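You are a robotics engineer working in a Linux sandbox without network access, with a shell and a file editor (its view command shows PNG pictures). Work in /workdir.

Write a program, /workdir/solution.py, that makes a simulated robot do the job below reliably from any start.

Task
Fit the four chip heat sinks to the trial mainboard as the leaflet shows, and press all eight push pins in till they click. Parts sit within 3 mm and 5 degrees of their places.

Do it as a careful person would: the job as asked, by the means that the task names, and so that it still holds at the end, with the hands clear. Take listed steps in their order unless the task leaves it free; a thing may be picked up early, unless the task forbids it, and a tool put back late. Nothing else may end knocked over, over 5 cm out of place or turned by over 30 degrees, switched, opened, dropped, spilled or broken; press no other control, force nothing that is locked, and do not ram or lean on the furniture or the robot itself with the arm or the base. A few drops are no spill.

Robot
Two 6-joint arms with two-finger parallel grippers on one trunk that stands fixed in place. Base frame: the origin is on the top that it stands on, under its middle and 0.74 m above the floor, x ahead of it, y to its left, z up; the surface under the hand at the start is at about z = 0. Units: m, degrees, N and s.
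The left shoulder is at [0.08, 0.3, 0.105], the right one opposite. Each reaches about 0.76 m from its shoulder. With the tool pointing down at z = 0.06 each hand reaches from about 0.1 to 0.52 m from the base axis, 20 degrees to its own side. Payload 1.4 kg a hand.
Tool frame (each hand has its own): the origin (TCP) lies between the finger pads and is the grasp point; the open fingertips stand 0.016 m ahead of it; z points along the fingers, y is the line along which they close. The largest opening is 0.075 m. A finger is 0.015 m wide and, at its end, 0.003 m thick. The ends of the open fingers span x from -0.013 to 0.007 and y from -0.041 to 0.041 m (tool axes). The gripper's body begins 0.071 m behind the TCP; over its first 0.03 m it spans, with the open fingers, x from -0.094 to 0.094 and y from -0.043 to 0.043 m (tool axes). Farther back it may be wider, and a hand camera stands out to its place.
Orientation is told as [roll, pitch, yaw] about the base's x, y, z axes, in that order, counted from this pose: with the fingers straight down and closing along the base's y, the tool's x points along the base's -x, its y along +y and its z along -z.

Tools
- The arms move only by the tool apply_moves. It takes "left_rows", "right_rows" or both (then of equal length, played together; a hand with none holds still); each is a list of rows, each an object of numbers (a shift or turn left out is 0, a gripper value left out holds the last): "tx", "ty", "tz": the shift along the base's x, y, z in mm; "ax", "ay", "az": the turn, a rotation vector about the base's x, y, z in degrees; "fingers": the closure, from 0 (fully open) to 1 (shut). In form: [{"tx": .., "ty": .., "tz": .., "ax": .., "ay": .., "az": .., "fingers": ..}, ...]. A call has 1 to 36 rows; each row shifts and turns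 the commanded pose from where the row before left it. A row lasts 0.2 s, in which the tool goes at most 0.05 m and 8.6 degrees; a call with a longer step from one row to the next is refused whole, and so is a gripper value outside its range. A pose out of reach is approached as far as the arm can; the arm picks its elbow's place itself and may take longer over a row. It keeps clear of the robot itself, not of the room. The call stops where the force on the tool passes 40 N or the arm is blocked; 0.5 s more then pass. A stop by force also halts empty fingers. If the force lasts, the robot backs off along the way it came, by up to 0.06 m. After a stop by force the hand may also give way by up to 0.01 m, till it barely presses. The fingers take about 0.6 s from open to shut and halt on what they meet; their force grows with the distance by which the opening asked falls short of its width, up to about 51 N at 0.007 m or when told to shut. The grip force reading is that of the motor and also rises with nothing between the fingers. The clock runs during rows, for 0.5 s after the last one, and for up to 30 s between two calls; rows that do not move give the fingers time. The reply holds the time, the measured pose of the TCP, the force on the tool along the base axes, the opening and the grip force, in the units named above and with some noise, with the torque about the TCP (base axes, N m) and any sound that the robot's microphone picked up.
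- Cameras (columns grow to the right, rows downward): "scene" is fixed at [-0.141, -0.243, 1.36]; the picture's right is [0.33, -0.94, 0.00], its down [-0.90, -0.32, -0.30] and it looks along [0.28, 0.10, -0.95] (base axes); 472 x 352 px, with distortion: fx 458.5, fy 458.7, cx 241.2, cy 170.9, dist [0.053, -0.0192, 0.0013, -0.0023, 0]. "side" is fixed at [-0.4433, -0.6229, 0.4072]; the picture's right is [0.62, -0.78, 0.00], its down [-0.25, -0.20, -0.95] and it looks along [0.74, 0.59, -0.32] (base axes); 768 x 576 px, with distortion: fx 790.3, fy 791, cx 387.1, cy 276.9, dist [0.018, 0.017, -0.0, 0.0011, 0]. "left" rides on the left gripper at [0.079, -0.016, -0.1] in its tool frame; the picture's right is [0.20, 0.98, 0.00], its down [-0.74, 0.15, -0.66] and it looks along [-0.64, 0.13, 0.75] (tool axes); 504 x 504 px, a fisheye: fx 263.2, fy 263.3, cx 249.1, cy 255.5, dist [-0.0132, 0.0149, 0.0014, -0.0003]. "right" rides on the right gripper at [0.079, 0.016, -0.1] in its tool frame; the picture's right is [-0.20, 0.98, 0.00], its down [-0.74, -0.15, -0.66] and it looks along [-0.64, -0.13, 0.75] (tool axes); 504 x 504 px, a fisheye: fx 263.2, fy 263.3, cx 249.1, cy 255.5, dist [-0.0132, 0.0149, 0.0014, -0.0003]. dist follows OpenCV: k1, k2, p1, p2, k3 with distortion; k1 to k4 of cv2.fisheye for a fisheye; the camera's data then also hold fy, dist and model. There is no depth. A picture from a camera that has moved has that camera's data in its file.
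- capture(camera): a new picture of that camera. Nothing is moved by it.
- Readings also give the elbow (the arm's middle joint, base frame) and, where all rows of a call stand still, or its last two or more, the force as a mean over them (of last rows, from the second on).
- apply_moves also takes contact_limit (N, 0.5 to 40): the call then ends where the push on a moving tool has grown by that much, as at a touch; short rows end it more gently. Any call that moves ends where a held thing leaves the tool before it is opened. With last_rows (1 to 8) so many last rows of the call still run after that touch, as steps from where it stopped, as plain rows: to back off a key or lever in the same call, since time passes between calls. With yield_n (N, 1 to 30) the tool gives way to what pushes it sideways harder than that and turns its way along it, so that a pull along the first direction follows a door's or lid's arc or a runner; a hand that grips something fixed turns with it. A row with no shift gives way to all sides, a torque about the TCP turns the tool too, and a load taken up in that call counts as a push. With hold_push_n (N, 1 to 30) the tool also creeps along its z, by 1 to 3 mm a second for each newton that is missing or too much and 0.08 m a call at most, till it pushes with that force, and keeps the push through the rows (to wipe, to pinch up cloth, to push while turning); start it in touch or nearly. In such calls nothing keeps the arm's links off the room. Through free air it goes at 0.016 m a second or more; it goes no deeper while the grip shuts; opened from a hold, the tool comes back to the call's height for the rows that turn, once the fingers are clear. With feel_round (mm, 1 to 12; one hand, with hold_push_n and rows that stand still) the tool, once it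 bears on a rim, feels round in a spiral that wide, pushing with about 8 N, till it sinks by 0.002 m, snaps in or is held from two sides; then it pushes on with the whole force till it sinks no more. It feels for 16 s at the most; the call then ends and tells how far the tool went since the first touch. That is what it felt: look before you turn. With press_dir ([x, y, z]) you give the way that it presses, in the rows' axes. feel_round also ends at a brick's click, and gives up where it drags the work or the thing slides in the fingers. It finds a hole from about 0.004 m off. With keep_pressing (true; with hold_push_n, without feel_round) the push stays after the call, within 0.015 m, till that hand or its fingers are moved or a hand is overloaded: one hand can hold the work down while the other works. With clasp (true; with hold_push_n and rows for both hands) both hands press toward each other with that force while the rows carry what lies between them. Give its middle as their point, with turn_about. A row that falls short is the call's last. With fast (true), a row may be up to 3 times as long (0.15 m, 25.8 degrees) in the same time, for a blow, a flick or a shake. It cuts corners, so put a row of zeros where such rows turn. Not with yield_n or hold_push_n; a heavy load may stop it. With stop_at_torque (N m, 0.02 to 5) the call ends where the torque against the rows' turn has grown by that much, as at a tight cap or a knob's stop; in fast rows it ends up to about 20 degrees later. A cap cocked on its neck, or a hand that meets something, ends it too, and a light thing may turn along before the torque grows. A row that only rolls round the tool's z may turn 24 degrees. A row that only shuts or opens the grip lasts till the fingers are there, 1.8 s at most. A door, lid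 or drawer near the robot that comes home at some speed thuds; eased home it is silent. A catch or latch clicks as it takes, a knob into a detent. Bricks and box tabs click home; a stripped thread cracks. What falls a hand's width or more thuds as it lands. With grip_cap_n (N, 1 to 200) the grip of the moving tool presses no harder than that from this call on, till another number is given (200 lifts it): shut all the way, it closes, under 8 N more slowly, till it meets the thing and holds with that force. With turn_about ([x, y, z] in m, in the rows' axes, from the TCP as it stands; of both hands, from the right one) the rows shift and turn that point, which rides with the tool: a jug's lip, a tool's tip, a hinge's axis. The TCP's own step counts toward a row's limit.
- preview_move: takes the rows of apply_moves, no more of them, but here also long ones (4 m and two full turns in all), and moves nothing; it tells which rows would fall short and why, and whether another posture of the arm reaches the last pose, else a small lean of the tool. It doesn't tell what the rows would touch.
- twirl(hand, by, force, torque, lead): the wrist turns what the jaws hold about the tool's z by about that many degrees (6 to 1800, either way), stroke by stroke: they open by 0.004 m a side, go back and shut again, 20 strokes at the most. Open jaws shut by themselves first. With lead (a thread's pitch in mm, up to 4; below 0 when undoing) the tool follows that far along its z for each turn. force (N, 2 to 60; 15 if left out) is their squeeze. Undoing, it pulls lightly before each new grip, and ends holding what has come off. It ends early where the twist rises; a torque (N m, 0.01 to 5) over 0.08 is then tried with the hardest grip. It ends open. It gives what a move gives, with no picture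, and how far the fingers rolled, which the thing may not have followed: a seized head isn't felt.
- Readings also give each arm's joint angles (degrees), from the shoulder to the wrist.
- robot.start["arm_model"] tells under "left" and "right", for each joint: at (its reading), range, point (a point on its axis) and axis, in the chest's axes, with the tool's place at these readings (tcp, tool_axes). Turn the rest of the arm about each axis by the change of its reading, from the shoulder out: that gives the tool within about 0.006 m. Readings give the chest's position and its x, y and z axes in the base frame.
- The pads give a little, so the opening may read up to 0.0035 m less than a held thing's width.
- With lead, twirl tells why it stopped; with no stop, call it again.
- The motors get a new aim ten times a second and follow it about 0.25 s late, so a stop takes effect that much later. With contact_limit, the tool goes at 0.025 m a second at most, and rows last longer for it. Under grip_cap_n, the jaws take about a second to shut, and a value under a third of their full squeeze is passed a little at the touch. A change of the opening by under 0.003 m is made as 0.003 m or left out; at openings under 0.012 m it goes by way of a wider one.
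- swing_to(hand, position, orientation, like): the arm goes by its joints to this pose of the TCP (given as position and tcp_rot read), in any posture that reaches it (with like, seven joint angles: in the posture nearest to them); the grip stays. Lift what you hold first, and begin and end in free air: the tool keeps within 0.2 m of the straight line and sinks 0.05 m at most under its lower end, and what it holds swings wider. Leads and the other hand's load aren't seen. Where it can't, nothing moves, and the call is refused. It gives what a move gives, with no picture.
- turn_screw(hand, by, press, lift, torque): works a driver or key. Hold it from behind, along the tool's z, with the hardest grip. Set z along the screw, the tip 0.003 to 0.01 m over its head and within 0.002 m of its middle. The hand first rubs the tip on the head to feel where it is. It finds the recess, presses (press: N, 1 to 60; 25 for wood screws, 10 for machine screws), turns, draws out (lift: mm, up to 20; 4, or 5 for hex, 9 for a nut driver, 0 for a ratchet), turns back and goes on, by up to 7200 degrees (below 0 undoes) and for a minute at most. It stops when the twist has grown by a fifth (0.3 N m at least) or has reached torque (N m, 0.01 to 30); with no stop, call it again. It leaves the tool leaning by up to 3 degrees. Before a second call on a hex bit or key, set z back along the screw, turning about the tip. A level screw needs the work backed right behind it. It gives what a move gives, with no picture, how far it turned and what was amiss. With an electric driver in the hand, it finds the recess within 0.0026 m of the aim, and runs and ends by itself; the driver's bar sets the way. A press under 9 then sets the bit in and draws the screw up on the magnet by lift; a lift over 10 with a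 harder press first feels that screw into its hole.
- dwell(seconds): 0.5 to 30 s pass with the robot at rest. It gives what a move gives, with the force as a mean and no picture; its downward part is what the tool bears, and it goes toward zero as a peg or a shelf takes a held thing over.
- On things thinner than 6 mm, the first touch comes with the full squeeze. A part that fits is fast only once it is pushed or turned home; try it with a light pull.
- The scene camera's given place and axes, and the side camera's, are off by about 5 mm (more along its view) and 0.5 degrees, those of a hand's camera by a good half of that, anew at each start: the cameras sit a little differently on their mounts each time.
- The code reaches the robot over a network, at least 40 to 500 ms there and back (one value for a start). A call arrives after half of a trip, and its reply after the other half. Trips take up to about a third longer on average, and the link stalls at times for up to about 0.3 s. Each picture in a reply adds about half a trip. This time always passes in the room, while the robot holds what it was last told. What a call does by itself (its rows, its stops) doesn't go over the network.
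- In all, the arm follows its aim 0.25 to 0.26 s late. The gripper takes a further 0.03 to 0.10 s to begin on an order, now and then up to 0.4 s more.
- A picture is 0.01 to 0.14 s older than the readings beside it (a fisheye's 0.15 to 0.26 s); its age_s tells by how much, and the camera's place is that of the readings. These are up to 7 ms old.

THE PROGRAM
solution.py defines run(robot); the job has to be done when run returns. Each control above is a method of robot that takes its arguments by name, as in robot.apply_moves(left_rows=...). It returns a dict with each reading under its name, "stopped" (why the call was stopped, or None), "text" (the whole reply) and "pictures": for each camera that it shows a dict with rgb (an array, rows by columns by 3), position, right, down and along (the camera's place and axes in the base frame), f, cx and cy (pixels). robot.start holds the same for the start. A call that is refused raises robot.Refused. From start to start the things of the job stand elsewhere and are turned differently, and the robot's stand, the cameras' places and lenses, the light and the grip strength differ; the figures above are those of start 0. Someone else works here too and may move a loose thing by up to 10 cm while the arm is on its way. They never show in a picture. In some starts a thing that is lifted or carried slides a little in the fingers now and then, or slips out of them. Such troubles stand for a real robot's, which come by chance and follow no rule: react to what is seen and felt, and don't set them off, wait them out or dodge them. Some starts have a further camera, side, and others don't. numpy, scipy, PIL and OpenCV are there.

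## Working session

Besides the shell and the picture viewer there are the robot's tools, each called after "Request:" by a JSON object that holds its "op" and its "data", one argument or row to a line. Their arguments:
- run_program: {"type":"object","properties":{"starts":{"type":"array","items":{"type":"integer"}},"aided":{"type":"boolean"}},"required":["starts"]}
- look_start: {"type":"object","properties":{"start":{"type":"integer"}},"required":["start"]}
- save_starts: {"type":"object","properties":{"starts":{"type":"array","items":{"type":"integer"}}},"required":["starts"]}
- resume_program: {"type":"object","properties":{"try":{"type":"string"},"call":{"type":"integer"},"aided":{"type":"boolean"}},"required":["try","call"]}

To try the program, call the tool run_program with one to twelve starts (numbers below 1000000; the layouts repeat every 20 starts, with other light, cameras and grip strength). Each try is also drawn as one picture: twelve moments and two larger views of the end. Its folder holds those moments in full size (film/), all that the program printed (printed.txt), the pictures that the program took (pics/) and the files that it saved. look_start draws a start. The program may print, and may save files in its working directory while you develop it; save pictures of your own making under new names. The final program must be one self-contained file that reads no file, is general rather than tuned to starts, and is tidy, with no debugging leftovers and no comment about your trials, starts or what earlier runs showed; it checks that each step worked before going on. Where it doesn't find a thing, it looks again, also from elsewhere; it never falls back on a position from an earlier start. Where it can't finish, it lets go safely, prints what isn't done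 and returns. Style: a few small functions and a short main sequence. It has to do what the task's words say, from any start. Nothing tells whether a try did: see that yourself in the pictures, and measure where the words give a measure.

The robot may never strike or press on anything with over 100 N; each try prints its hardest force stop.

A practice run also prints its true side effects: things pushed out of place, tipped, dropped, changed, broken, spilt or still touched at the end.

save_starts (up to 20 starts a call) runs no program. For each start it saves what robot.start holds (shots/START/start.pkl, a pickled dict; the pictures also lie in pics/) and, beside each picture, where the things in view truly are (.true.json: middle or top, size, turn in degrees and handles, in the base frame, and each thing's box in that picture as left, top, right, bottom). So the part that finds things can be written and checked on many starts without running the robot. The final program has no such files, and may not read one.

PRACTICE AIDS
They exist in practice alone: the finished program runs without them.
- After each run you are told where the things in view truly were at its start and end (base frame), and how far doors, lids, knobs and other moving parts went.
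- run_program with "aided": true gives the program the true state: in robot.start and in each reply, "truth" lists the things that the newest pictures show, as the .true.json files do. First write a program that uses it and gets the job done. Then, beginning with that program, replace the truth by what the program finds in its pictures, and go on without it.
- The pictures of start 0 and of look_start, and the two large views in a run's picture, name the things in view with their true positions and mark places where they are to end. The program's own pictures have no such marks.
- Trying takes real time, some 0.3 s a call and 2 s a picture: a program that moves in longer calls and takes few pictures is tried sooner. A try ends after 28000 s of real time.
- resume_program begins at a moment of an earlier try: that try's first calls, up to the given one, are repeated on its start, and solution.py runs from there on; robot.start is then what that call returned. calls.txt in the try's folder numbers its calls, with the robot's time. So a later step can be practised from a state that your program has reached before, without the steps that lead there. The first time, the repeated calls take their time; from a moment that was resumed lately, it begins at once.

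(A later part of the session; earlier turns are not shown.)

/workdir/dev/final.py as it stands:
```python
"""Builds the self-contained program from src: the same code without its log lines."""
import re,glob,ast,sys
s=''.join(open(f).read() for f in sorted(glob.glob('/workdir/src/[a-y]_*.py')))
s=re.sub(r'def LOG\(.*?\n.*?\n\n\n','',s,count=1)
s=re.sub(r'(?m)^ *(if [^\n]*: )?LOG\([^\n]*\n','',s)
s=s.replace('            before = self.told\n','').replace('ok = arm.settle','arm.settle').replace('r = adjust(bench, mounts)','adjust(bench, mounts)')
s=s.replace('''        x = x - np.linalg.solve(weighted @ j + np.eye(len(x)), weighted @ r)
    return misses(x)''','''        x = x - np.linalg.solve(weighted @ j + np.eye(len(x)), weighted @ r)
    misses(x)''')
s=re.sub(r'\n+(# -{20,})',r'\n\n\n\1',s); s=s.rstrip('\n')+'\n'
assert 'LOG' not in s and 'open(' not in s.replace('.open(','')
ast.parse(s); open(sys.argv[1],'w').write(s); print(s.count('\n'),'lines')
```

```bash
cd /workdir; python dev/final.py /tmp/f.py; sed -n 1,700p /tmp/f.py
```

```text
1773 lines
"""Fits four chip heat sinks to a trial mainboard and presses in their eight push pins.

Poses are 4 x 4 matrices in the base frame; most functions also take stacks of them.
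"""
import re
from collections import namedtuple
from contextlib import suppress

import cv2
import numpy as np
from scipy import ndimage
from scipy.spatial.transform import Rotation

MM, DEG = 0.001, np.pi / 180
X, Y, Z = np.eye(3)
DOWN = np.diag([-1.0, 1.0, -1.0, 1.0])
SKEW = np.cross(np.eye(3), np.eye(3)[:, None]).reshape(3, 9)


class Trouble(Exception):
    """A step did not work out."""


# ---------------------------------------------------------------- geometry

def shift(vector):
    m = np.tile(np.eye(4), np.shape(vector)[:-1] + (1, 1))
    m[..., :3, 3] = vector
    return m


def spin(vector):
    """The turn by a rotation vector."""
    vector = np.asarray(vector, float)
    angle = norm(vector)[..., None, None] + 1e-12
    k = (vector @ SKEW).reshape(vector.shape + (3,)) / angle
    m = shift(0 * vector)
    m[..., :3, :3] += np.sin(angle) * k + (1 - np.cos(angle)) * k @ k
    return m


def twist(x):
    return shift(x[..., :3]) @ spin(x[..., 3:6])


def frame(position, axes):
    m = shift(position)
    m[:3, :3] = Rotation.from_matrix(np.transpose(axes)).as_matrix()
    return m


def flat(x, y, yaw, z=0.0):
    return shift([x, y, z]) @ spin(yaw * Z)


def carry(m, points):
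    return np.asarray(points) @ np.swapaxes(m[..., :3, :3], -1, -2) + m[..., None, :3, 3]


def between(a, b):
    """Shift and rotation vector that lead from pose a to pose b."""
    turn = b[..., :3, :3] @ np.swapaxes(a[..., :3, :3], -1, -2)
    vector = Rotation.from_matrix(turn.reshape(-1, 3, 3)).as_rotvec().reshape(turn.shape[:-1])
    return np.concatenate([b[..., :3, 3] - a[..., :3, 3], vector], -1)


def nudged(place, x):
    """The pose shifted, and turned about its own origin, by x along the base's axes."""
    return shift(place[..., :3, 3]) @ twist(x) @ shift(-place[..., :3, 3]) @ place


def norm(v):
    return np.linalg.norm(v, axis=-1)


def unit(v):
    return v / (norm(v)[..., None] + 1e-12)


def inv(m):
    return np.linalg.inv(m)


def grid(*values):
    """All combinations of the values, one a row."""
    return np.stack(np.meshgrid(*values, indexing="ij"), -1).reshape(-1, len(values))


def linearise(f, x):
    y = f(x)
    return y, np.array([(f(x + 1e-5 * e) - y) / 1e-5 for e in np.eye(len(x))]).T


# ---------------------------------------------------------------- pictures

MAT = np.array([0.62, 0.84, 1.0])  # the colour of the table's mat in white light


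def is_mat(rgb, least=1.27):
    r, g, b = np.moveaxis(rgb, -1, 0)
    return (b > least * r) & (g > 1.08 * r) & (b > 1.05 * g) & (b < 1.6 * g) & (b > 55)


def balanced(rgb, casts):
    """The picture without its camera's colour cast; casts gathers what the mat tells of it."""
    mat = rgb[is_mat(rgb, 1.17)]
    if mat.size > 0.1 * rgb.size:
        casts.append(np.percentile(mat / mat[:, 2:], 12, axis=0) / MAT)
    return rgb / np.median(casts or [1], axis=0).astype(np.float32)


class View:
    """A picture with its lens and the pose of its camera."""

    def __init__(self, picture, casts, place=None):
        self.lens = picture
        self.rgb = balanced(cv2.GaussianBlur(picture["rgb"].astype(np.float32), (0, 0), 0.6), casts)
        self.place = camera_pose(picture) if place is None else place
        rows, columns = self.rgb.shape[:2]
        self.open = np.zeros((rows, columns), np.uint8)
        self.open[4:-4, 4:-4] = 1
        if picture["model"] == "fisheye":
            self.open &= cv2.circle(0 * self.open, (columns // 2, rows // 2), int(0.545 * columns), 1, -1)

    def project(self, points):
        x, y, z = np.moveaxis((points - self.place[:3, 3]) @ self.place[:3, :3], -1, 0)
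        lens, k = self.lens, self.lens["dist"]
        if lens["model"] == "fisheye":
            r = np.hypot(x, y) + 1e-12
            t = np.arctan2(r, z)
            s = t * np.polyval([k[3], k[2], k[1], k[0], 1], np.minimum(t * t, 2)) / r
            u, v = x * s, y * s
        else:
            x, y = x / z, y / z
            r = x * x + y * y
            s = np.polyval([k[4], k[1], k[0], 1], np.minimum(r, 2))
            u = x * s + 2 * k[2] * x * y + k[3] * (r + 2 * x * x)
            v = y * s + 2 * k[3] * x * y + k[2] * (r + 2 * y * y)
        return np.stack([lens["f"] * u + lens["cx"], lens["fy"] * v + lens["cy"]], -1)

    def sample(self, uv, image=None):
        image = self.rgb if image is None else image
        return cv2.remap(image, uv.astype(np.float32), None, cv2.INTER_LINEAR)

    def shows(self, uv):
        u, v = np.moveaxis(np.clip(uv, 0, np.array(self.open.shape[::-1]) - 1).astype(int), -1, 0)
        return self.open[v, u] > 0

    def hide(self, points):
        """Leaves out the part of the picture that a convex body covers."""
        cv2.fillConvexPoly(self.open, cv2.convexHull(self.project(points).round().astype(np.int32)), 0)


def camera_pose(picture):
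    return frame(picture["position"], [picture["right"], picture["down"], picture["along"]])


def edge(a, b, outward, colour, n):
    """n rows of point, tangent, outward direction and the step in colour from outside to inside."""
    a, b = np.array(a, float), np.array(b, float)
    points = a + (np.arange(n)[:, None] + 0.5) / n * (b - a)
    return np.c_[points, np.tile(np.r_[unit(b - a), outward, colour], (n, 1))]


def rectangle(centre, size, colour, n, part=0.9):
    half = np.r_[size, 0] / 2
    return np.vstack([edge(centre + half * (s * o - part * t), centre + half * (s * o + part * t), s * o, colour, n)
                      for o, t in ((X, Y), (Y, X)) for s in (-1, 1)])


def circle(centre, radius, colour, n=8):
    angle = np.arange(n) * 2 * np.pi / n
    out = np.c_[np.cos(angle), np.sin(angle), 0 * angle]
    return np.c_[centre + radius * out, np.cross(Z, out), out, np.tile(colour, (n, 1))]


def find_edges(view, edges, place, reach):
    """Searches across each expected edge; gives the pixels found, the normals and which are real."""
    points = carry(place, edges[:, :3])
    uv = view.project(points)
    along, out = (view.project(points + 1e-4 * edges[:, k:k + 3] @ place[:3, :3].T) - uv for k in (3, 6))
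    along = unit(along)
    normal = along[:, ::-1] * [1, -1]
    normal *= np.sign((normal * out).sum(1))[:, None]
    steps = np.arange(-reach - 1, reach + 1.1, 0.5)
    line = uv[:, None] + steps[:, None] * normal[:, None]
    colours = sum(view.sample(line + k * along[:, None]) for k in (-1, 0, 1)) / 3
    profile = (colours * edges[:, None, 9:12]).sum(2)
    fall = (profile[:, :-2] - profile[:, 2:]) / (colours.mean((1, 2))[:, None] + 20)
    fall *= view.shows(line[:, 1:-1])
    k = (fall * (1 - 0.5 * (steps[1:-1] / reach) ** 2))[:, 1:-1].argmax(1) + 1
    a, b, c = (fall[np.arange(len(k)), k + d] for d in (-1, 0, 1))
    offset = steps[k + 1] + 0.5 * np.clip(0.5 * (a - c) / np.minimum(a - 2 * b + c, -1e-6), -1, 1)
    return uv + offset[:, None] * normal, normal, b > 0.03


def fit(views, edges, place, spread, reaches):
    """Finds the x for which a shape at place(x) lies on the edges in the views.

    edges(view, pose) gives the shape's edges, spread how far x may lie from zero, reaches the
    pixels searched in each round. Gives x, the share of the edges that were found, and x's covariance.
    """
    x, prior = np.zeros(len(spread)), np.diag(np.array(spread, float) ** -2)
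    for reach in reaches:
        seen, expected = [], 0
        for view in views:
            rows = edges(view, place(x))
            uv, normal, real = find_edges(view, rows, place(x), reach)
            shown = view.shows(view.project(carry(place(x), rows[:, :3])))
            seen.append((view, rows[real & shown, :3], uv[real & shown], normal[real & shown]))
            expected += max(shown.sum(), len(rows) / 3)

        def misses(x):
            m = place(x)
            return np.concatenate([((v.project(carry(m, p)) - uv) * n).sum(1) for v, p, uv, n in seen])

        for scale in (0.6, 0.3, 0.15):
            r, j = linearise(misses, x)
            weighted = j.T / (1 + (r / (scale * reach + 0.1)) ** 2) / 0.5 ** 2
            x = x - np.linalg.solve(weighted @ j + prior, weighted @ r + prior @ x)
    return x, (np.abs(misses(x)) < 0.8).sum() / expected, inv(weighted @ j + prior)


def fit_camera(views, edges, place, spread, reaches):
    """Fits a shape that stands still in the views; gives its pose in the camera, the share found and the covariance."""
    camera = views[0].place
    local = inv(camera) @ place
    x, share, covariance = fit(views, edges, lambda x: camera @ twist(x) @ local, np.repeat(spread, 3), reaches)
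    return twist(x) @ local, share, covariance


# ---------------------------------------------------------------- shapes

CARRIER_TOP, BOARD_TOP, CHIP_TOP = 7.1 * MM, 10.6 * MM, 13.2 * MM
BOARD_SIZE, CARRIER_SIZE = np.array([0.17, 0.24]), np.array([0.2, 0.27])
SINKS = {  # in the leaflet's order: seat on the board, one of the two holes, body
    "black": np.array([[40, 58, 0], [-9, 38, 0], [50, 50, 26]]) * MM,
    "gold": np.array([[42, -60, 0], [4, 33, 0], [40, 40, 18]]) * MM,
    "blue": np.array([[-42, 64, 0], [-2, 31, 0], [36, 36, 24]]) * MM,
    "silver": np.array([[-40, -54, 0], [0, 42, 0], [34, 58, 16]]) * MM,
}
EAR = np.array([12, 19, 2.5]) * MM
TINTS = {"pin": [1.3, -0.35, -0.35], "black": [0, -0.5, -0.5], "gold": [0.7, 0, -0.7], "blue": [-0.6, -0.6, 0.4],
         "silver": [1, 0, -0.6], "rack": [0.4, -0.3, -0.7]}  # how each differs from the mat
HEAD, POINT = 4.5 * MM, 27.5 * MM  # a pin's ends, from the middle of its head
TIP = 15.5 * MM
FINGER = np.array([  # cross-sections: z, least x, thickness
    [15.5, -8, 2.8], [8, -15.5, 4.1], [0, -23, 5.5], [-12, -34, 7.6], [-30, -53, 15], [-52, -90, 24], [-60, -94, 24]]) * MM
FINGER_FACE = 6 * MM
PINCH = np.array([-2, 0, 11.3]) * MM  # where the fingertips hold a pin's head
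SLANT = 30 * DEG  # between an upright pin and the fingers, for the hand to have room beside a sink
SUNK = 11.5 * MM  # how far a fitted pin's point lies under the top of the ear


def box(foot, size):
    return foot + grid([-0.5, 0.5], [-0.5, 0.5], [0, 1]) * size


def all_over(parts):
    """The corners of convex bodies and the points halfway between them."""
    return np.unique(np.vstack([(part[:, None] + part).reshape(-1, 3) / 2 for part in parts]).round(4), axis=0)


def board_parts():
    parts = [box(0, [*CARRIER_SIZE, CARRIER_TOP]), box(0, [*BOARD_SIZE, BOARD_TOP]),
             box([-0.0774, 0.05, 0], [0.01, 0.051, 0.02]), box([0.078, 0, 0], [0.01, 0.021, 0.022])]
    for foot, hole, body in SINKS.values():
        parts += [box(foot, [*body[:2] - 6 * MM, CHIP_TOP])] + [box(foot + s * hole, [0.01, 0.01, CHIP_TOP]) for s in (1, -1)]
        for way in grid([-1, 1], [-1, 1], [0]):
            for wall in (np.array([4, 11, 22]) * MM, np.array([11, 4, 22]) * MM):
                parts.append(box(foot + way * (body / 2 + 4.5 * MM - wall / 2), wall))
    return parts


def board_edges(view, place):
    rows = [rectangle(Z * BOARD_TOP, BOARD_SIZE, [-0.7, 1, -0.3], 24),
            rectangle(Z * CARRIER_TOP, CARRIER_SIZE + 0.3 * MM, [0.8, 0, -0.6], 12)]
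    for seat, hole, body in SINKS.values():
        seat = seat + CHIP_TOP * Z
        rows.append(rectangle(seat, body[:2] - 13.5 * MM, [0.33, 0.33, 0.33], 4, 0.8))
        rows += [circle(seat + s * hole, 2 * MM, [-0.5, -0.5, 0]) for s in (1, -1)]
    return np.vstack(rows)


def finger_edges(view, place):
    corners = np.array([[6, 0, 15.2], [6, 2.8, 15.2], [6, 7.55, -12], [6, 23.35, -50]]) * MM + Y * view.gap / 2
    rows = []
    for side in (1, -1):
        a, b, c, d = corners * [1, side, 1]
        rows += [edge(0.7 * a + 0.3 * b, 0.3 * a + 0.7 * b, Z, [-0.33] * 3, 3),
                 edge(b, c, side * Y, [-0.33] * 3, 14)[1:-1], edge(c, d, side * Y, [-0.33] * 3, 14)[1:-1]]
    return np.vstack(rows)


def hand_parts(gap):
    """The gripper as convex bodies, each given by its corners in the tool frame."""
    parts = []
    for side in (1, -1):
        cuts = [grid([x, FINGER_FACE], side * (gap / 2 + np.array([0, thick])), [z]) for z, x, thick in FINGER]
        parts += [np.vstack(pair) for pair in zip(cuts, cuts[1:])]
    return parts + [grid([-0.094, 0.008], [-0.046, 0.046], [-0.06, -0.1]),
                    grid([-0.076, -0.012], [-0.032, 0.032], [-0.1, -0.22])]


def head_up(place):
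    """Whether it is the pose of a pin that stands on its point."""
    return place[2, 2] < -0.9


def eye_of(view, place):
    return inv(place)[:3] @ view.place[:, 3]


class Sink:
    """A heat sink. Its frame lies in the middle of its underside, with y along the ears."""
    fitted, sure, lies, play = False, 0.35, 0, np.r_[4 * MM, 4 * MM, 2 * MM, np.radians([0.3, 0.3, 8])]

    def __init__(self, kind, place=None):
        self.kind, self.place = kind, place
        seat, hole, self.body = SINKS[kind]
        self.seat = shift(seat + CHIP_TOP * Z)
        self.holes, self.widths = [hole, -hole], self.body[:2]
        self.blocks = [(0 * Z, self.body)] + [(s * (hole - 3.5 * MM * Y), EAR) for s in (1, -1)]
        self.parts = [box(*block) for block in self.blocks]

    def edges(self, view, place):
        eye, rows = eye_of(view, place), []
        for foot, size in self.blocks:
            outline = rectangle(foot, size[:2], TINTS[self.kind], 6, 0.8)
            outline[:, 2] = size[2] * (((eye - outline[:, :3]) * outline[:, 6:9]).sum(1) < 0)
            rows.append(outline[(size is self.body) | (np.abs(outline[:, 1]) > self.body[1] / 2 + MM)])
        for corner in grid([-0.5, 0.5], [-0.5, 0.5], [0]) * self.body:
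            away = np.sign(corner) * ((eye - corner) * corner < 0)
            if norm(away) == 1:
                rows.append(edge(corner, corner + self.body * Z, away, TINTS[self.kind], 6))
        rows = np.vstack(rows + [circle(hole + EAR * Z, 2 * MM, [-0.4] * 3) for hole in self.holes])
        rays = rows[:, None, :3] + unit(eye - rows[:, :3])[:, None] * np.arange(2, 40, 2)[:, None] * MM
        return rows[~(np.abs(rays - self.body * Z / 2) < self.body / 2).all(-1).any(-1)]

    def marks(self):
        """Pairs of points, one on the part and one beside it, in groups that all have to show."""
        rims = [rectangle(foot + size * Z, size[:2], Z, 3, 0.8) for foot, size in self.blocks]
        ears = np.vstack(rims[1:])
        return [(rim[:, :3] - width * rim[:, 6:9], rim[:, :3] + width * rim[:, 6:9])
                for rim, width in ((rims[0], 5 * MM), (ears[np.abs(ears[:, 1]) > self.body[1] / 2 + MM], 3 * MM))]

    def guesses(self, spot):
        tried = grid(*[np.arange(-12, 13, 4) * MM] * 2, [0], [0], [0], np.arange(0, 180, 7.5) * DEG)
        return shift(spot) @ twist(tried)

    def grasps(self):
        """Tool poses in the part's own frame, with the opening for each and a mark for its hold."""
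        yaw, tilt, aside, spare = grid(np.radians([0, 90, 180, 270]), np.radians([-38, -30, -20, -10, 0, 10, 20, 30, 38]),
< truncated lines 355-430 >
...4, 4)

    def grasps(self):
        """Tool poses in the part's own frame, with the opening for each and a mark for its hold."""
        angle, roll, depth, gap = grid(np.radians([-115, -100, -85, -70, -55, 45, 55, 70, 85, 100, 115]),
                                       np.radians([-36, -24, -12, 0, 12, 24, 36]), [0, 1.2, 2.4], [15, 20]).T
        poses = spin(np.outer(roll + np.pi * (angle < 0), Z)) @ spin(np.outer(-angle, Y)) @ shift(np.outer(depth, -MM * Z) - PINCH)
        across = poses, gap * MM, -np.abs(roll) - 0.7 * np.abs(np.abs(angle) - 80 * DEG) - 0.4 * depth - 0.6 * (gap < 18)
        return tuple(map(np.concatenate, zip(across, self.grasps_by_ends(), self.grasps_upright())))

    def grasps_by_ends(self):
        """The same for a pin with no room at its sides; it lies with its point lower than its head."""
        way, level, lean, aside, depth = grid([-1, 1], np.radians([0, 6]), np.radians([-30, -20, -10, -4, 0, 4, 10, 20, 30]),
                                              [-4, 0, 3, 9], [1.2, 2.4]).T
        poses = spin(np.outer(level, Y)) @ spin(np.outer(lean, Z)) @ spin(np.outer(way, 90 * DEG * X)) @ spin(-90 * DEG * Y)
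        poses = shift((POINT - HEAD) / 2 * Z) @ poses @ shift(-np.c_[aside, 0 * way, depth] * MM - PINCH)
        return poses, 0 * way + HEAD + POINT + 8 * MM, -1.5 - np.abs(lean) - 0.1 * np.abs(aside) - 0.4 * depth

    def grasps_upright(self):
        """The same for a pin that stands in a hole."""
        heading = np.arange(0, 360, 15) * DEG
        return spin(np.outer(heading, Z)) @ spin(-SLANT * Y) @ shift(-PINCH), 0 * heading + 20 * MM, 0 * heading

    def lying(self):
        """The pose in which the held part is laid on the table, but for its place and heading."""
        x, y, z = self.held[2, :3]
        pitch = min(85 * DEG, np.arccos(z) + 35 * DEG)
        return shift(max(self.lies, 0.03 * np.cos(pitch)) * Z) @ spin((np.pi - pitch) * Y) @ spin(-np.arctan2(y, x) * Z)

    def rest(self, place):
        """The pose in which the part is taken from a place: with its x upward, and not under the table."""
        if head_up(place):
            return place
        axis = place[:3, 2]
        side = unit(np.cross(axis, Z))
        return frame(np.maximum(place[:3, 3], [-1, -1, self.lies]), [np.cross(side, axis), side, axis])


# ---------------------------------------------------------------- arms

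JOINTS = [0, 1, 3, 4, 5, 6]
BACKLASH = np.array([0.15, 0.03, 0.02, 0.02, 0.08, 0.05]) * DEG
SAG = np.array([0, 0.045, 0.16, 0.16, 0.4, 0]) * DEG
LEAD = np.array([[-0.2, -0.85, -0.6, -0.25, -0.4, -0.35], [0.2, 0.25, 0.5, 0.5, 0.3, 0.3]]) * DEG
SCATTER = np.array([0.1, 0.16, 0.2, 0.16, 0.14, 0.15]) * DEG
GIVE = 1 / np.array([80, 80, 80, 10, 10, 10]) + SAG  # of the joints, per newton metre
JOINT_SETS = grid(*[[0, 1]] * 6)
STILL, ROW = [{"tx": 0.0}], {"tx": MM, "ty": MM, "tz": MM, "ax": DEG, "ay": DEG, "az": DEG}


def row_of(step):
    return dict(zip(ROW, (step / list(ROW.values())).tolist()))


class Arm:
    """One arm. Its q are the true angles of the links, which differ from those of the motors."""

    def __init__(self, robot, hand):
        model, chest = robot.start["arm_model"][hand], np.array(robot.start["chest position"])
        self.robot, self.hand = robot, hand
        self.side = 1 if hand == "left" else -1
        self.zero = np.radians(model["at"])[JOINTS]
        self.limits = np.radians(model["range"])[JOINTS].T
        self.pivots = np.array(model["point"])[JOINTS] + chest
        self.axes = unit(np.array(model["axis"])[JOINTS])
        self.zero_tool = frame(model["tcp"] + chest, model["tool_axes"])
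        self.load, self.clicks, self.aim_known, self.casts = None, 0, True, []
        self.errors = np.zeros(24)  # six each: joint offsets, joint sag, camera mount, base
        self.lead, self.slack, self.motors = LEAD.copy(), np.zeros(6), self.zero
        self.read(robot.start)
        self.aim = self.told
        self.given_mount = inv(self.told) @ camera_pose(robot.start["pictures"][hand])

    def chain(self, q):
        """The tool's pose, its Jacobian and the places of the joints."""
        m, pivots, axes = self.base, [], []
        turns = shift(self.pivots) @ spin((q - self.zero)[..., None] * self.axes) @ shift(-self.pivots)
        for k in range(6):
            m = m @ turns[..., k, :, :]
            pivots.append(m[..., :3, :3] @ self.pivots[k] + m[..., :3, 3])
            axes.append(m[..., :3, :3] @ self.axes[k])
        m, pivots, axes = m @ self.zero_tool, np.stack(pivots, -2), np.stack(axes, -2)
        jacobian = np.concatenate([np.cross(axes, m[..., None, :3, 3] - pivots), axes], -1)
        return m, np.swapaxes(jacobian, -1, -2), pivots

    def solve(self, goal, near=None):
        """Joint angles for tool poses; NaN where there are none."""
        q = np.zeros(goal.shape[:-2] + (6,)) + (self.zero if near is None else near)
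        if near is None:
            out = goal[..., :3, 3] - self.pivots[0]
            q[..., 0] = self.axes[0, 2] * np.arctan2(out[..., 1], out[..., 0])
        for _ in range(18):
            tool, j, _ = self.chain(q)
            miss, jt = between(tool, goal), np.swapaxes(j, -1, -2)
            if norm(miss).max() < 1e-6:
                break
            step = np.linalg.solve(jt @ j + 1e-5 * np.eye(6), jt @ miss[..., None])[..., 0]
            q += step / np.maximum(1, np.abs(step).max(-1, keepdims=True) / 0.5)
        return np.where(norm(miss)[..., None] < 1e-4, q, np.nan)

    def bend(self, q):
        """By how much the links stand off their motors: fixed offsets and the sag under their weight."""
        tool, j, p = self.chain(q)
        centres = np.stack([(p[..., 1, :] + p[..., 2, :]) / 2, (p[..., 2, :] + p[..., 3, :]) / 2, p[..., 4, :],
                            (tool @ [-0.044, 0, -0.09, 1])[..., :3]], -2)
        weights = 9.81 * np.array([1, 1, 0.45, 0.9]) * (np.arange(6)[:, None] <= [1, 2, 3, 5])
        levers = weights @ centres - weights.sum(1)[:, None] * p
        torque = j[..., 4, :] * levers[..., 0] - j[..., 3, :] * levers[..., 1]
        return self.errors[:6] + (SAG + self.errors[6:12]) * torque

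    def margin(self, q):
        """How far the joints stay from their stops, which come the earlier the more a link stands off its motor."""
        return np.nan_to_num((np.minimum(q - self.limits[0], self.limits[1] - q) - np.abs(self.errors[:6])).min(-1), nan=-1)

    @property
    def q(self):
        return self.motors - self.slack + self.bend(self.motors)

    @property
    def tool(self):
        return self.chain(self.q)[0]

    @property
    def mount(self):
        return self.given_mount @ twist(self.errors[12:18])

    @property
    def base(self):
        return shift(self.pivots[0]) @ twist(self.errors[18:]) @ shift(-self.pivots[0])

    def body(self, gap):
        """Points all over the gripper and its camera, in the tool frame."""
        return all_over(hand_parts(gap) + [self.mount[:3, 3] + grid(*[[-0.016, 0.016]] * 3)])

    def laden(self):
        """The same for the gripper as it stands, with what it holds."""
        held = all_over(carry(self.load.held, self.load.parts)) if self.load else np.zeros((0, 3))
        return np.vstack([self.body(self.gap), held])

    def read(self, reply):
        turn = Rotation.from_euler("xyz", reply[self.hand + "_tcp_rot"], degrees=True)
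        self.told = shift(reply[self.hand + "_position"]) @ spin(turn.as_rotvec()) @ DOWN
        rounded = np.radians(reply[self.hand + "_joint angles"])[JOINTS]
        motors = self.solve(self.base @ self.told, rounded)
        motors = motors if np.abs(motors - rounded).max() < DEG else rounded
        self.slack = np.clip(self.slack + motors - self.motors, -BACKLASH, BACKLASH)
        self.motors, self.gap, self.reply = motors, reply[self.hand + "_finger_gap"], reply

    def play(self, rows, **options):
        """Plays the rows and keeps track of the commanded pose; tells whether all went through."""
        for k in range(0, len(rows), 36):
            self.read(self.robot.apply_moves(**{self.hand + "_rows": rows[k:k + 36]}, **options))
            self.clicks += "snap" in self.reply["text"] or "click" in self.reply["text"].partition("heard:")[2]
            short = re.search(r"out of reach.*?row (\d+)", self.reply["text"])
            for row in rows[k:k + (int(short[1]) - 1 if short else 36)]:
                self.aim = nudged(self.aim, np.array([row.get(key, 0) * size for key, size in ROW.items()]))
            if self.reply["stopped"] or (not options and norm((self.aim - self.told)[:3, 3]) > 0.05):
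                self.aim, short = self.told, True
            if short:
                self.aim_known = False
                return False
        return True

    def aims_for(self, path, lead):
        """The motors' angles along a path, and the poses to command for them, beginning with the present one."""
        aims = path - self.bend(path - self.errors[:6]) + lead
        return aims, np.concatenate([[self.aim], inv(self.base) @ self.chain(np.clip(aims, *self.limits))[0]])

    def may_reach(self, above, goal, spare):
        """Asks whether the robot, which keeps clear of itself, would go from that posture down to the pose and round it."""
        q = self.solve(shift(spare * (np.array([X, Y, -X, -Y]) - Z)) @ goal, above)
        if np.isnan(q).any():
            return False
        poses = self.aims_for(np.vstack([np.linspace(self.q, above, 12)[1:], q]), self.lead.mean(0))[1]
        reply = self.robot.preview_move(**{self.hand + "_rows": list(map(row_of, between(poses[:-1], poses[1:])))})
        short = reply.get(self.hand + " hand would fall short", "").partition("(")[0]
        return not any(str(row) in short for row in range(11, 16))

    def back_out(self):
        """Goes up by a way that the robot allows, where it finds the arm too near its own body."""
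        for way in unit(grid([0, 1, -1], [0, 1, -1], [1])):
            if self.play([row_of(np.r_[0.045 * way, 0, 0, 0])] + STILL, contact_limit=20):
                return

    def follow(self, path, rest=2, **options):
        """Moves through joint angles, aiming ahead of each joint by what its friction will hold back."""
        path = np.vstack([self.q, path])
        moves = np.diff(path, axis=0)
        ways = np.sign(moves) * (np.abs(moves) > 1e-6) * (np.ptp(path, axis=0) > 0.03 * DEG)
        lead = np.where(ways == 0, self.lead.mean(0) + self.slack,
                        np.where(ways > 0, self.lead[1] + BACKLASH, self.lead[0] - BACKLASH))
        aims, poses = self.aims_for(path[1:], lead)
        rows = []
        for step in between(poses[:-1], poses[1:]):
            n = int(max(norm(step[:3]) / (48 * MM), norm(step[3:]) / (8.4 * DEG))) + 1
            rows += [row_of(step / n)] * n
        before, done = self.motors, self.play(rows + STILL * rest, **options)
        for k in np.flatnonzero((self.aim_known and not options) & (ways[-1] * (self.motors - before) > 0.25 * DEG)):
            way = int(ways[-1, k] > 0)
            self.lead[way, k] += 0.2 * np.clip(aims[-1, k] - self.motors[k] - self.lead[way, k], -0.4 * DEG, 0.4 * DEG)
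        self.lead = np.clip(self.lead, LEAD - 0.4 * DEG, LEAD + 0.4 * DEG)
        return done

    def anchor(self):
        """A stop, or a move that the robot cuts short, shifts its aim; a move by the joints sets it anew."""
        turn = Rotation.from_matrix((self.aim @ DOWN)[:3, :3]).as_euler("xyz", degrees=True)
        with suppress(self.robot.Refused):
            self.read(self.robot.swing_to(hand=self.hand, position=self.aim[:3, 3].tolist(), orientation=turn.tolist(),
                                          like=self.reply[self.hand + "_joint angles"]))
            self.aim_known = True

    def glide(self, goal, pace=8 * MM, **options):
        """Moves the tool along a straight line."""
        step = between(self.tool, goal)
        n = int(max(norm(step[:3]) / pace, norm(step[3:]) / (3 * DEG))) + 1
        path = self.solve(nudged(self.tool, np.linspace(step / n, step, n)), self.q)
        if self.margin(path).min() < -0.5 * DEG or not (self.follow(path, **options) or options):
            raise Trouble(f"the {self.hand} arm cannot go straight there")

    def rise(self, height):
        """Lifts the tool straight up to a height, or as far as the joints allow."""
        lift = height - self.tool[2, 3]
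        path = self.solve(shift(np.outer(np.linspace(0, lift, int(abs(lift) / (8 * MM)) + 2)[1:], Z)) @ self.tool, self.q)
        path = path[np.cumprod(self.margin(path) > -0.5 * DEG) > 0]
        if lift > 0 and len(path):
            self.follow(path)

    def jacobian(self, q, point):
        tool, j, _ = self.chain(q)
        return np.vstack([j[:3] + np.cross(j[3:].T, tool[:3, :3] @ point).T, j[3:]])

    def settle(self, goal, point=TIP * Z, within=0.45 * MM, tries=8):
        """Brings a point of the tool exactly over its place, moving as few joints as will do."""
        owed, weights = np.zeros(6), np.array([1, 1, 0.3, 0.025, 0.025, 0.025])
        for _ in range(tries):
            miss = between(self.tool @ shift(point), goal @ shift(point)) * weights
            if norm(miss[:3]) < within and norm(miss[3:]) < 1.5 * within:
                return True
            j = weights[:, None] * self.jacobian(self.q, point) * JOINT_SETS[:, None]
            steps = np.linalg.pinv(j) @ miss
            cost = norm((j @ steps[..., None])[..., 0] - miss) ** 2 + 0.5 * ((j * SCATTER) ** 2).sum((1, 2))
            step = steps[1 + cost[1:].argmin()]
            aim = self.q + step + 0.5 * owed * (owed * step > 1e-9)
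            if not self.follow([aim]):
                raise Trouble(f"the {self.hand} arm was stopped while lining up")
            owed = np.clip(aim - self.q, -0.5 * DEG, 0.5 * DEG)
        return False

    def press(self, goal, point, force):
        """Aims each soft joint so far beyond the pose that a point of the tool presses straight down."""
        q = self.solve(goal, self.q)
        if np.isnan(q).any():
            raise Trouble(f"the {self.hand} arm cannot press there")
        self.follow([q - force * GIVE * self.jacobian(q, point)[2]], contact_limit=25)

    def off(self, goal, point=TIP * Z):
        """Where a point of the tool stands, counted from its place at the goal."""
        return carry(self.tool, [point])[0] - carry(goal, [point])[0]

    def holds(self):
        return bool(self.load) and (np.abs(self.gap + 1.5 * MM - self.load.widths) < 3 * MM).any()

    def grip(self, gap, force=200):
        self.play([{"fingers": float(np.clip(1 - gap / 0.075, 0, 1))}] + STILL, grip_cap_n=force)

    def look(self):
        view = View(self.robot.capture(camera=self.hand)["pictures"][self.hand], self.casts, self.tool @ self.mount)
        view.gap, view.arm, view.motors, view.slack = self.gap, self, self.motors, self.slack
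        return view


def hide_fingers(view):
```

```bash
cd /workdir; sed -n 352,432p /tmp/f.py
```

```text
        """Tool poses in the part's own frame, with the opening for each and a mark for its hold."""
        yaw, tilt, aside, spare = grid(np.radians([0, 90, 180, 270]), np.radians([-38, -30, -20, -10, 0, 10, 20, 30, 38]),
                                       [0, -8, 8], [7, 14]).T
        height = 5 + 4 * np.abs(tilt) + 3 * (tilt < -35 * DEG)
        tips = spin(np.outer(yaw, Z)) @ shift(np.c_[aside, 0 * yaw, height] * MM) @ spin(np.outer(-tilt, Y))
        over_ears = np.abs(np.cos(yaw)) > 0.5
        marks = -np.abs(tilt) - 0.3 * over_ears - 0.8 * (spare < 9) - 0.6 * (aside != 0)
        return tips @ DOWN @ shift(-TIP * Z), self.body[1 * over_ears] + spare * MM, marks

    def lying(self):
        """The pose in which the held part is laid on the table, but for its place and heading."""
        return np.eye(4)

    def rest(self, place):
        """The pose in which the part is taken from a place: upright, and not under the table."""
        x, y, z = place[:3, 3]
        return flat(x, y, np.arctan2(place[1, 0], place[0, 0]), z * (z > 4 * MM))


class FallenSink(Sink):
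    """A heat sink that has fallen onto the board, where it may lie tilted."""
    play = np.r_[4 * MM, 4 * MM, 8 * MM, [8 * DEG] * 3]

    def guesses(self, spot):
        tilts = twist(grid([0], [0], [2 * MM, 10 * MM], *[np.radians([-20, 0, 20])] * 2, [0]))
        return (super().guesses(spot)[:, None] @ tilts).reshape(-1, 4, 4)

    def rest(self, place):
        return place


class Rack(Sink):
    """The empty rack for pins that is screwed to the table; like a sink, it is a block with flat ears."""
    kind, holes, body = "rack", [], np.array([66, 124, 18]) * MM
    blocks = [(0 * Z, body), (0 * Z, np.array([66, 146, 2]) * MM)]
    parts = [box(*block) for block in blocks]

    def __init__(self, place):
        self.place = place


class Pin:
    """A push pin. Its frame lies in the middle of its head, with z toward its point."""
    kind, fitted, sure, play = "pin", False, 0.72, np.r_[[3 * MM] * 3, [10 * DEG] * 3]
    widths, lies = np.array([10 * MM, HEAD + POINT]), 5.2 * MM
    parts = [box(z * MM * Z, np.array(size) * MM) for z, size in ((-4.5, [9, 9, 9]), (4.5, [7, 7, 12]), (16.5, [3, 3, 11]))]

    def __init__(self, place=None):
        self.place = place

    def edges(self, view, place, white=TINTS["pin"]):
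        eye = eye_of(view, place)
        side = unit(np.cross(Z, eye))
        rows = [edge(MM * (a * Z + s * ra * side), MM * (b * Z + s * rb * side), s * side, white, n)
                for s in (1, -1) for a, ra, b, rb, n in ((-4, 5, 4, 5, 5), (18, 1.6, 24.5, 1.6, 5), (24.5, 1.6, 27, 0.7, 1))]
        rim = circle(-HEAD * Z, 5 * MM, white, 24)
        rim = rim[rim[:, 6:9] @ unit(eye * [1, 1, 0]) * np.sign(eye[2]) > 0.4]
        rim[:, 6:9] -= Z
        return np.vstack(rows + [rim, edge(0.027 * Z - 0.3 * MM * side, 0.027 * Z + 0.3 * MM * side, Z, white, 2)])

    def held_edges(self, view, place):
        """In the fingers' shade the pin is not bright, but it is still less blue than the table."""
        pale, eye = [0.9, 0, -0.9], eye_of(view, place) - 16 * MM * Z
        rows = self.edges(view, place, pale)[[*range(5, 11), *range(16, 22), *range(-11, 0)]]
        rows[-2:, 2] = POINT - MM
        washer = circle(16 * MM * Z, 3.7 * MM, pale, 24)
        facing = washer[:, 6:9] @ unit(eye * [1, 1, 0]) * -np.sign(eye[2])
        washer[:, 6:9] += Z
        return np.vstack([rows] + 2 * [washer[(facing > 0.3) & (facing < 0.83)]])

    def marks(self):
        head = np.array([[1, 0, 0.5], [1, 0, -0.5], [-1, 0, 0.5], [-1, 0, -0.5], [0, 0, -1.1], [0, 0, 1.1]]) * MM
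        shaft = grid([-1, 1], [0], [8, 12, 15.5, 19, 22, 25]) * MM
        return [(2.5 * head, 7.5 * head), (shaft * [0, 0, 1], shaft * [5.5, 0, 1])]

    def guesses(self, spot):
        tried = grid(*[[-1.5 * MM, 1.5 * MM]] * 2, [4 * MM, 8 * MM], [0], [0], np.arange(0, 360, 7.5) * DEG)
        return (shift(spot) @ twist(tried)[:, None] @ spin(np.radians([[80], [97], [115]]) * X)).reshape(-1, 4, 4)

    def grasps(self):
        """Tool poses in the part's own frame, with the opening for each and a mark for its hold."""
```

```bash
cd /workdir; sed -n 700,1060p /tmp/f.py
```

```text
def hide_fingers(view):
    tool = view.place @ inv(view.arm.mount)
    for part in hand_parts(view.gap):
        view.hide(carry(tool, part + 0.7 * MM * np.sign(part - part.mean(0))))
    return view


# ---------------------------------------------------------------- the bench

CELL, CORNER, CELLS = MM, np.array([-0.1, -0.8]), (880, 1600)
GROUND = np.c_[CORNER + CELL * grid(*map(np.arange, CELLS)), np.zeros(np.prod(CELLS))].reshape(CELLS + (3,))
WIDTHS = np.array([1, 2, 4, 10]) * MM
SHELF = np.array([0.5, 0.41])  # x and z of its lower front edge, at their least
PLATE, POLE = np.array([0.078, 0.204, 0.005]), 0.05  # under each arm; the radius of the pole between the arms
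LOW, TALL = 0.03, 0.09  # the height that is allowed for small things of unknown shape; that of a carton
RANDOM = np.random.default_rng(0)
PARKED = np.array([-75, 0, 88, 75, 90, 0]) * DEG


def cell(points):
    return np.clip(np.rint((points[..., :2] - CORNER) / CELL).astype(int), 0, np.array(CELLS) - 1)


def at(chart, points):
    return chart[tuple(np.moveaxis(cell(points), -1, 0))]


def disc(radius):
    return cv2.getStructuringElement(cv2.MORPH_ELLIPSE, (2 * round(radius / CELL) + 1,) * 2)


def depth_in(mask):
    return cv2.distanceTransform(mask.astype(np.uint8), cv2.DIST_L2, 5) * CELL


def grown(mask, radius):
    return depth_in(~mask) <= radius


def opened(mask, radius):
    return grown(depth_in(mask) > radius, radius)


def blurred(chart, cells):
    return cv2.GaussianBlur(chart.astype(np.float32), (0, 0), cells)


def paint(bodies):
    """The chart of the heights of convex bodies."""
    chart = np.zeros(CELLS, np.float32)
    for body in sorted(bodies, key=lambda body: body[:, 2].max()):
        cv2.fillConvexPoly(chart, cv2.convexHull(cell(body)[:, ::-1].astype(np.int32)), float(body[:, 2].max()))
    return chart


def from_above(view, height):
    """The colour of every cell at some height, and its distance from the camera (9 where it is hidden)."""
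    coarse = np.s_[2::5, 2::5]
    points = GROUND[coarse] + np.broadcast_to(height, CELLS)[coarse][..., None] * Z
    uv, distance = (cv2.resize(chart.astype(np.float32), CELLS[::-1])
                    for chart in (view.project(points), norm(points - view.place[:3, 3])))
    return view.sample(uv) + 1, np.where(view.sample(uv, view.open), distance, 9)


def is_green(rgb):
    r, g, b = np.moveaxis(rgb, -1, 0)
    return (g > 1.25 * r) & (g > 1.12 * b)


def is_brown(rgb):
    r, g, b = np.moveaxis(rgb, -1, 0)
    return (r > 1.1 * g) & (g > 1.15 * b)


class Bench:
    """The robot's arms and what it knows of the table."""

    def __init__(self, robot):
        self.robot = robot
        self.arms = [Arm(robot, hand) for hand in ("left", "right")]
        self.board, self.last_place = None, None
        self.things, self.sightings, self.failed = [], [], []
        self.bare, self.brown, self.rack = (np.zeros(CELLS, kind) for kind in (bool, int, np.float32))
        self.relief = np.clip(2.7 * (GROUND[..., 0] - 0.45), 0.095, 0.3)

    def overview(self):
        view = View(self.robot.capture(camera="scene")["pictures"]["scene"], [])
        self.note_ground(view, 8 * MM)
        return view

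    def note_ground(self, view, doubt=2 * MM):
        rgb, distance = from_above(view, 0)
        self.bare |= depth_in(is_mat(rgb) & (distance < 2 * view.place[2, 3])) > doubt
        rgb, distance = from_above(view, TALL)
        self.brown += np.where(is_brown(rgb), 1, -1) * (distance < 2)

    def draw_relief(self):
        """Heights of what stands about: low things, cartons, and the leaflet that leans back from its foot."""
        fixed = paint(carry(self.board, board_parts())) + self.rack
        self.bare |= grown(paint(self.bodies()) > 0, np.where(self.relief > TALL, 0.003, 0.007))
        labels = ndimage.label(self.bare | grown(fixed > 0, 0.012))[0]
        taken = opened(labels != np.bincount(labels[self.bare]).argmax(), 0.004)
        large = ndimage.binary_dilation(opened(taken, 0.05), iterations=36, mask=taken)
        depth = np.arange(CELLS[0])[:, None]
        behind = depth - np.maximum.accumulate(depth * ~(large & (GROUND[..., 0] > self.board[0, 3])))
        self.relief = np.clip(2.8 * CELL * behind, LOW, 0.3) * taken + fixed
        cartons = grown(opened(self.brown > 0, 0.04), 0.045)
        self.relief[large & (cartons | (GROUND[..., 0] < self.board[0, 3] + 0.04))] = TALL + 5 * MM
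        for arm in self.arms:
            self.relief[paint([box(arm.pivots[0], 1.15 * PLATE)]) > 0] = 0
        self.relief = np.maximum(self.relief, paint([box(arm.pivots[0] * [1, 1, 0], PLATE) for arm in self.arms]))

    def missing(self):
        kinds = [thing.kind for thing in self.things]
        return [kind for kind in ["pin", *SINKS] if kinds.count(kind) < (8 if kind == "pin" else 1)]

    def loose(self, kind):
        return [thing for thing in self.things if thing.kind == kind and not thing.fitted]

    def bodies(self, but=None):
        return [part for thing in self.things if thing is not but for part in carry(thing.place, thing.parts)]

    def heights(self, arm, but=None, widths=WIDTHS, other_q=PARKED):
        """Charts of how high the arm has to stay, one for each width of room at its sides."""
        chart = np.maximum(paint(self.bodies(but)), self.relief, dtype=np.float32)
        tool, _, pivots = self.other(arm).chain(other_q)
        links = cell(np.vstack([pivots, carry(tool, [-0.094 * X, 0.09 * X])]))[:, ::-1].astype(np.int32)
        cv2.polylines(chart, [links], False, 0.5, round(0.13 / CELL))
        cv2.circle(chart, cell(0 * X)[::-1].tolist(), round(POLE / CELL), 1.0, -1)
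        return {width: cv2.dilate(chart, disc(width)) for width in widths}

    def other(self, arm):
        return self.arms[arm is self.arms[0]]

    def route(self, arm, goal):
        """A way through free air to the joint angles, bent till it has room enough."""
        charts = {width: np.maximum(chart, 0.026) for width, chart in self.heights(arm, None, WIDTHS[-1:], self.other(arm).q).items()}
        body = arm.laden()
        ends = np.array([arm.q, goal])
        end_rooms, end_places = headroom(arm, ends, body, charts)[0], arm.chain(ends)[0][:, :3, 3]
        for attempt in range(300):
            if attempt % 60 == 0:
                ways = np.linspace(arm.q, goal, 5) + bends(8) * np.linspace(0, attempt / 60, 8)[:, None, None]
            routes = np.concatenate([np.linspace(ways[:, k], ways[:, k + 1], 12, axis=1) for k in range(4)], 1)
            gone = norm(arm.chain(routes)[0][..., None, :3, 3] - end_places)
            lack = np.minimum(0.025, (end_rooms + 0.15 * gone).min(-1)) - headroom(arm, routes, body, charts)[0]
            best = (np.maximum(0, lack).mean(1) + MM * norm(np.diff(ways, axis=1)).sum(1)).argmin()
            stops = ways[best]
            if lack[best].max() < (4 + 3 * (attempt // 60)) * MM:
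                break
            ways = np.vstack([stops[None], stops + bends(8)])
        else:
            raise Trouble(f"the {arm.hand} arm finds no free way")
        route = np.vstack([np.linspace(a, b, int(norm(b - a) / (7 * DEG)) + 2)[1:] for a, b in zip(stops, stops[1:])])
        return np.vstack([route[:-1], 0.3 * route[-2] + 0.7 * goal, goal])

    def travel(self, arm, goal):
        for _ in range(3):
            if arm.follow(self.route(arm, goal)):
                return arm.anchor()
            if arm.reply["stopped"]:
                break
            arm.back_out()
        raise Trouble(f"the {arm.hand} arm was stopped on its way")

    def park(self, arm, turned=1.0):
        goal = PARKED * [turned, 1, 1, 1, 1, 1]
        if np.abs(arm.q - goal).max() > 3 * DEG:
            self.travel(arm, goal)

    def postures(self, arm, near=None):
        """Many free postures with the hand low over the table."""
        low, high = np.radians([[-120, -25, 25, 10, 55, -110], [120, 65, 125, 79, 125, 110]])
        q = RANDOM.uniform(low, high, (20000, 6)) if near is None else RANDOM.normal(near, 15 * DEG, (5000, 6))
        tool = arm.chain(q)[0]
        q = q[(tool[:, 2, 3] > 0.06) & (tool[:, 2, 3] < 0.2) & (tool[:, 2, 2] < -0.7) & (tool[:, 0, 3] > 0.05)]
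        return q[headroom(arm, q, arm.laden(), self.heights(arm, None, WIDTHS[-1:]))[0] > 0.025]

    def free_room(self):
        """A chart of how far the table is bare round each cell."""
        return depth_in(self.bare & (np.maximum(self.relief, paint(self.bodies())) == 0))

    def hidden(self, points, cameras):
        """Whether the rack or a carton stands between points on the table and the cameras."""
        rays = cameras[..., :3, 3] - points
        low, high = (points + rays * height / rays[..., 2:] for height in (0.015, TALL - 0.01))
        return (at(self.rack, low) > points[..., 2] + 0.01) | (at(self.relief, high) > TALL)

    def viewpoints(self, arm, points, near=None):
        """Free postures, and for each the camera's distance from those of the points that it sees well."""
        q = self.postures(arm, near)
        cameras = arm.chain(q)[0] @ arm.mount
        rays = carry(inv(cameras), points)
        seen = (unit(rays) @ [0, -0.42, 0.91] > 0.82) & (unit(rays)[..., 1] < -0.12)
        steep = unit(cameras[:, None, :3, 3] - points)[..., 2] > 0.6
        return q, np.where(seen & steep & ~self.hidden(points, cameras[:, None]), norm(rays), 9.0)


def distance_to(points, a, b):
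    """How near the points come to the line from a to b."""
    points, line = points - a[..., None, :], (b - a)[..., None, :]
    along = np.clip((points * line).sum(-1) / (line * line).sum(-1), 0, 1)
    return norm(points - along[..., None] * line).min(-1)


def own_room(arm, points, pivots):
    """How near the points come to the middle of the arm's foot or of its upper arm."""
    foot = arm.pivots[0] * [1, 1, 0.5]
    return np.minimum(distance_to(points, foot - 0.07 * Y, foot + 0.07 * Y), distance_to(points, pivots[..., 1, :], pivots[..., 2, :]))


def headroom(arm, q, body, charts):
    """For each of the charts, how far the points of the body, carried by the tool, stay above everything."""
    tool, _, pivots = arm.chain(np.nan_to_num(q))
    points = np.concatenate([carry(tool, body), pivots[..., 4:5, :] + grid(*[[-0.03, 0.03]] * 3)], -2)
    cells, spare = tuple(np.moveaxis(cell(points), -1, 0)), np.r_[np.maximum(0, 0.3 * (TIP - body[:, 2])), np.ones(8)]
    rooms = [(points[..., 2] - chart[cells] - np.minimum(spare, width)).min(-1) for width, chart in charts.items()]
    rooms = np.minimum(rooms, (own_room(arm, points[..., :-8:2, :], pivots) - 0.008) / 2)
    limits = np.minimum((SHELF - pivots[..., 3:5, ::2]).max(-1).min(-1) - 0.05, arm.margin(q) - DEG)
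    return np.where(limits > 0, rooms, np.minimum(rooms, 0) + limits - 0.03)


def bends(count):
    """Random changes to the three inner stops of a way."""
    where = RANDOM.uniform(-0.5, 1, (count, 5, 1)).clip(0) * np.array([0, 1, 1, 1, 0])[:, None]
    return where * RANDOM.uniform(0.2, 1, (count, 1, 1)) * np.radians(RANDOM.normal([0, -8, 0, 0, 0, 0], [12, 20, 25, 20, 12, 15], (count, 1, 6)))


def in_turn(start, postures):
    """The postures, each followed by the nearest one left."""
    postures = list(postures)
    while postures:
        start = postures.pop(np.argmin([np.abs(q - start).max() for q in postures]))
        yield start


# ---------------------------------------------------------------- calibration

ERROR_SPREAD = np.r_[np.radians([0.5, 0.7, 1, 3, 3, 3, 1e-3, 0.02, 0.05, 0.07, 0.15, 1e-3]),
                     [2 * MM, 2 * MM, 4 * MM], [0.3 * DEG] * 3, [6 * MM, 6 * MM, 4 * MM], [0.4 * DEG, 0.8 * DEG, 1e-4]]


def oblongs(mask, size):
    """The poses of those patches in a chart that are about so wide and long."""
    labels, count = ndimage.label(mask)
    for label in range(1, count + 1):
        middle, sides, angle = cv2.minAreaRect(np.argwhere(labels == label).astype(np.float32))
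        if np.abs(np.sort(sides) * CELL - size).max() < 0.025:
            yield flat(*(CORNER + CELL * np.array(middle)), (angle + 90 * (sides[0] > sides[1])) * DEG)


def find_board(view):
    """The board's rough pose: a green oblong on the mat, with the yellow connector on its near side."""
    rgb, distance = from_above(view, BOARD_TOP)
    around = rectangle(0 * Z, CARRIER_SIZE + 0.03, Z, 20)[:, :3]
    connector = grid(np.arange(-85, -69), np.arange(25, 75), [0]) * MM
    for place in oblongs(~opened(~is_green(rgb) | (distance > 2), 6 * MM), BOARD_SIZE):
        if is_mat(at(rgb, carry(place, around)), 1.17).mean() > 0.4:
            return max(place, place @ spin(np.pi * Z), key=lambda m: (at(rgb, carry(m, connector)) @ [1, 0, -1]).mean())
    raise Trouble("the board is not in sight")


def sighting(view, seen, covariance, noise):
    return view, seen, inv(np.linalg.cholesky(4 * covariance + np.diag(np.repeat(noise, 3) ** 2)))


def adjust(bench, mounts):
    """Finds the arms' errors and the board's pose that best explain all sightings of board and fingers."""
    def misses(x):
        bench.board, rows = flat(*x[48:]), [(x[48:50] - bench.rough_board[:2, 3]) / (5 * MM)]
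        for arm, errors in zip(bench.arms, x[:48].reshape(2, -1)):
            arm.errors = errors
            rows.append(errors / ERROR_SPREAD)
            pairs = [(inv(arm.mount), s) for s in mounts if s[0].arm is arm]
            pairs += [(inv(camera_of(s[0])) @ bench.board, s) for s in bench.sightings if s[0].arm is arm]
            rows += [weight @ between(np.eye(4), expected @ inv(seen)) for expected, (_, seen, weight) in pairs]
        return np.concatenate(rows)

    x = np.r_[bench.arms[0].errors, bench.arms[1].errors, bench.board[:2, 3], between(np.eye(4), bench.board)[5]]
    for _ in range(3):
        r, j = linearise(misses, x)
        weighted = j.T / (1 + (r / 3) ** 2)
        x = x - np.linalg.solve(weighted @ j + np.eye(len(x)), weighted @ r)
    misses(x)


def camera_of(view):
    arm = view.arm
    return arm.chain(view.motors - view.slack + arm.bend(view.motors))[0] @ arm.mount


def close_views(bench, arm, points, count):
    """Looks at the points from near by, in postures that differ as much as they can."""
    q, distance = bench.viewpoints(arm, points)
    q = q[np.argsort(-(distance ** -1.0).sum(1))[:10 * count]]
    chosen = [q[0]]
    while len(chosen) < count:
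        chosen.append(q[norm((q[:, None] - chosen) * [2, 2, 2, 1, 1, 0.7]).min(1).argmax()])
    views = []
    for k, posture in enumerate(in_turn(arm.q, chosen)):
        arm.grip((0.075, 0.015)[k % 2])
        bench.travel(arm, posture)
        views.append(arm.look())
    bench.park(arm)
    return views


def calibrate(bench):
    """Learns from views of the fingers and the board where the hands and the board truly are."""
    mounts, views, bench.sightings = [], [], []
    for arm in bench.arms:
        own = close_views(bench, arm, carry(bench.board, grid([-0.06, 0, 0.06], [-0.09, 0, 0.09], [CHIP_TOP])), 10)
        for view in own:
            view.place = arm.mount
        seen, _, covariance = fit_camera(own, finger_edges, np.eye(4), (2.5 * MM, 0.3 * DEG), (14, 8, 4, 2, 2))
        mounts.append(sighting(own[0], seen, covariance, (0.15 * MM, 0.05 * DEG)))
        adjust(bench, mounts)
        for view in own:
            hide_fingers(view)
        for view in own + own:
            if not any(view is s[0] for s in bench.sightings):
                view.place = camera_of(view)
                seen, share, covariance = fit_camera([view], board_edges, bench.board, (10 * MM, 3 * DEG), (30, 20, 10, 5, 3, 2))
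                if share > 0.5:
                    bench.sightings.append(sighting(view, seen, covariance, (0.3 * MM, 0.07 * DEG)))
                    adjust(bench, mounts)
        if sum(s[0].arm is arm for s in bench.sightings) < 5:
            raise Trouble(f"the {arm.hand} camera does not see the board well")
        views += own
    for view in views:
        view.place = camera_of(view)
    return views


def survey(bench, arm, wanted):
    """Looks at as much of the wanted ground as the arm can see from near by."""
    q, distance = bench.viewpoints(arm, wanted)
    worth, chosen = np.clip(0.25 / distance, 0.6, 1) ** 2 * (distance < 0.36), []
    best = np.zeros(len(wanted))
    while True:
        gain = np.maximum(worth - best, 0).sum(1)
        if gain.max() < (3 if chosen else 0.1):
            break
        chosen.append(q[gain.argmax()])
        best = np.maximum(best, worth[gain.argmax()])
    views = []
    arm.grip(0.015)
    for posture in in_turn(arm.q, chosen):
        bench.travel(arm, posture)
        views.append(hide_fingers(arm.look()))
    bench.park(arm)
    return views


# ---------------------------------------------------------------- finding the parts

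def likeness(kind, rgb, shown):
    """How much each cell looks like the middle of a sink of that kind, or like a pin's head."""
    r, g, b = np.moveaxis(rgb, -1, 0)
    if kind == "pin":
        white = np.log(np.minimum(r, b) + 20)
```

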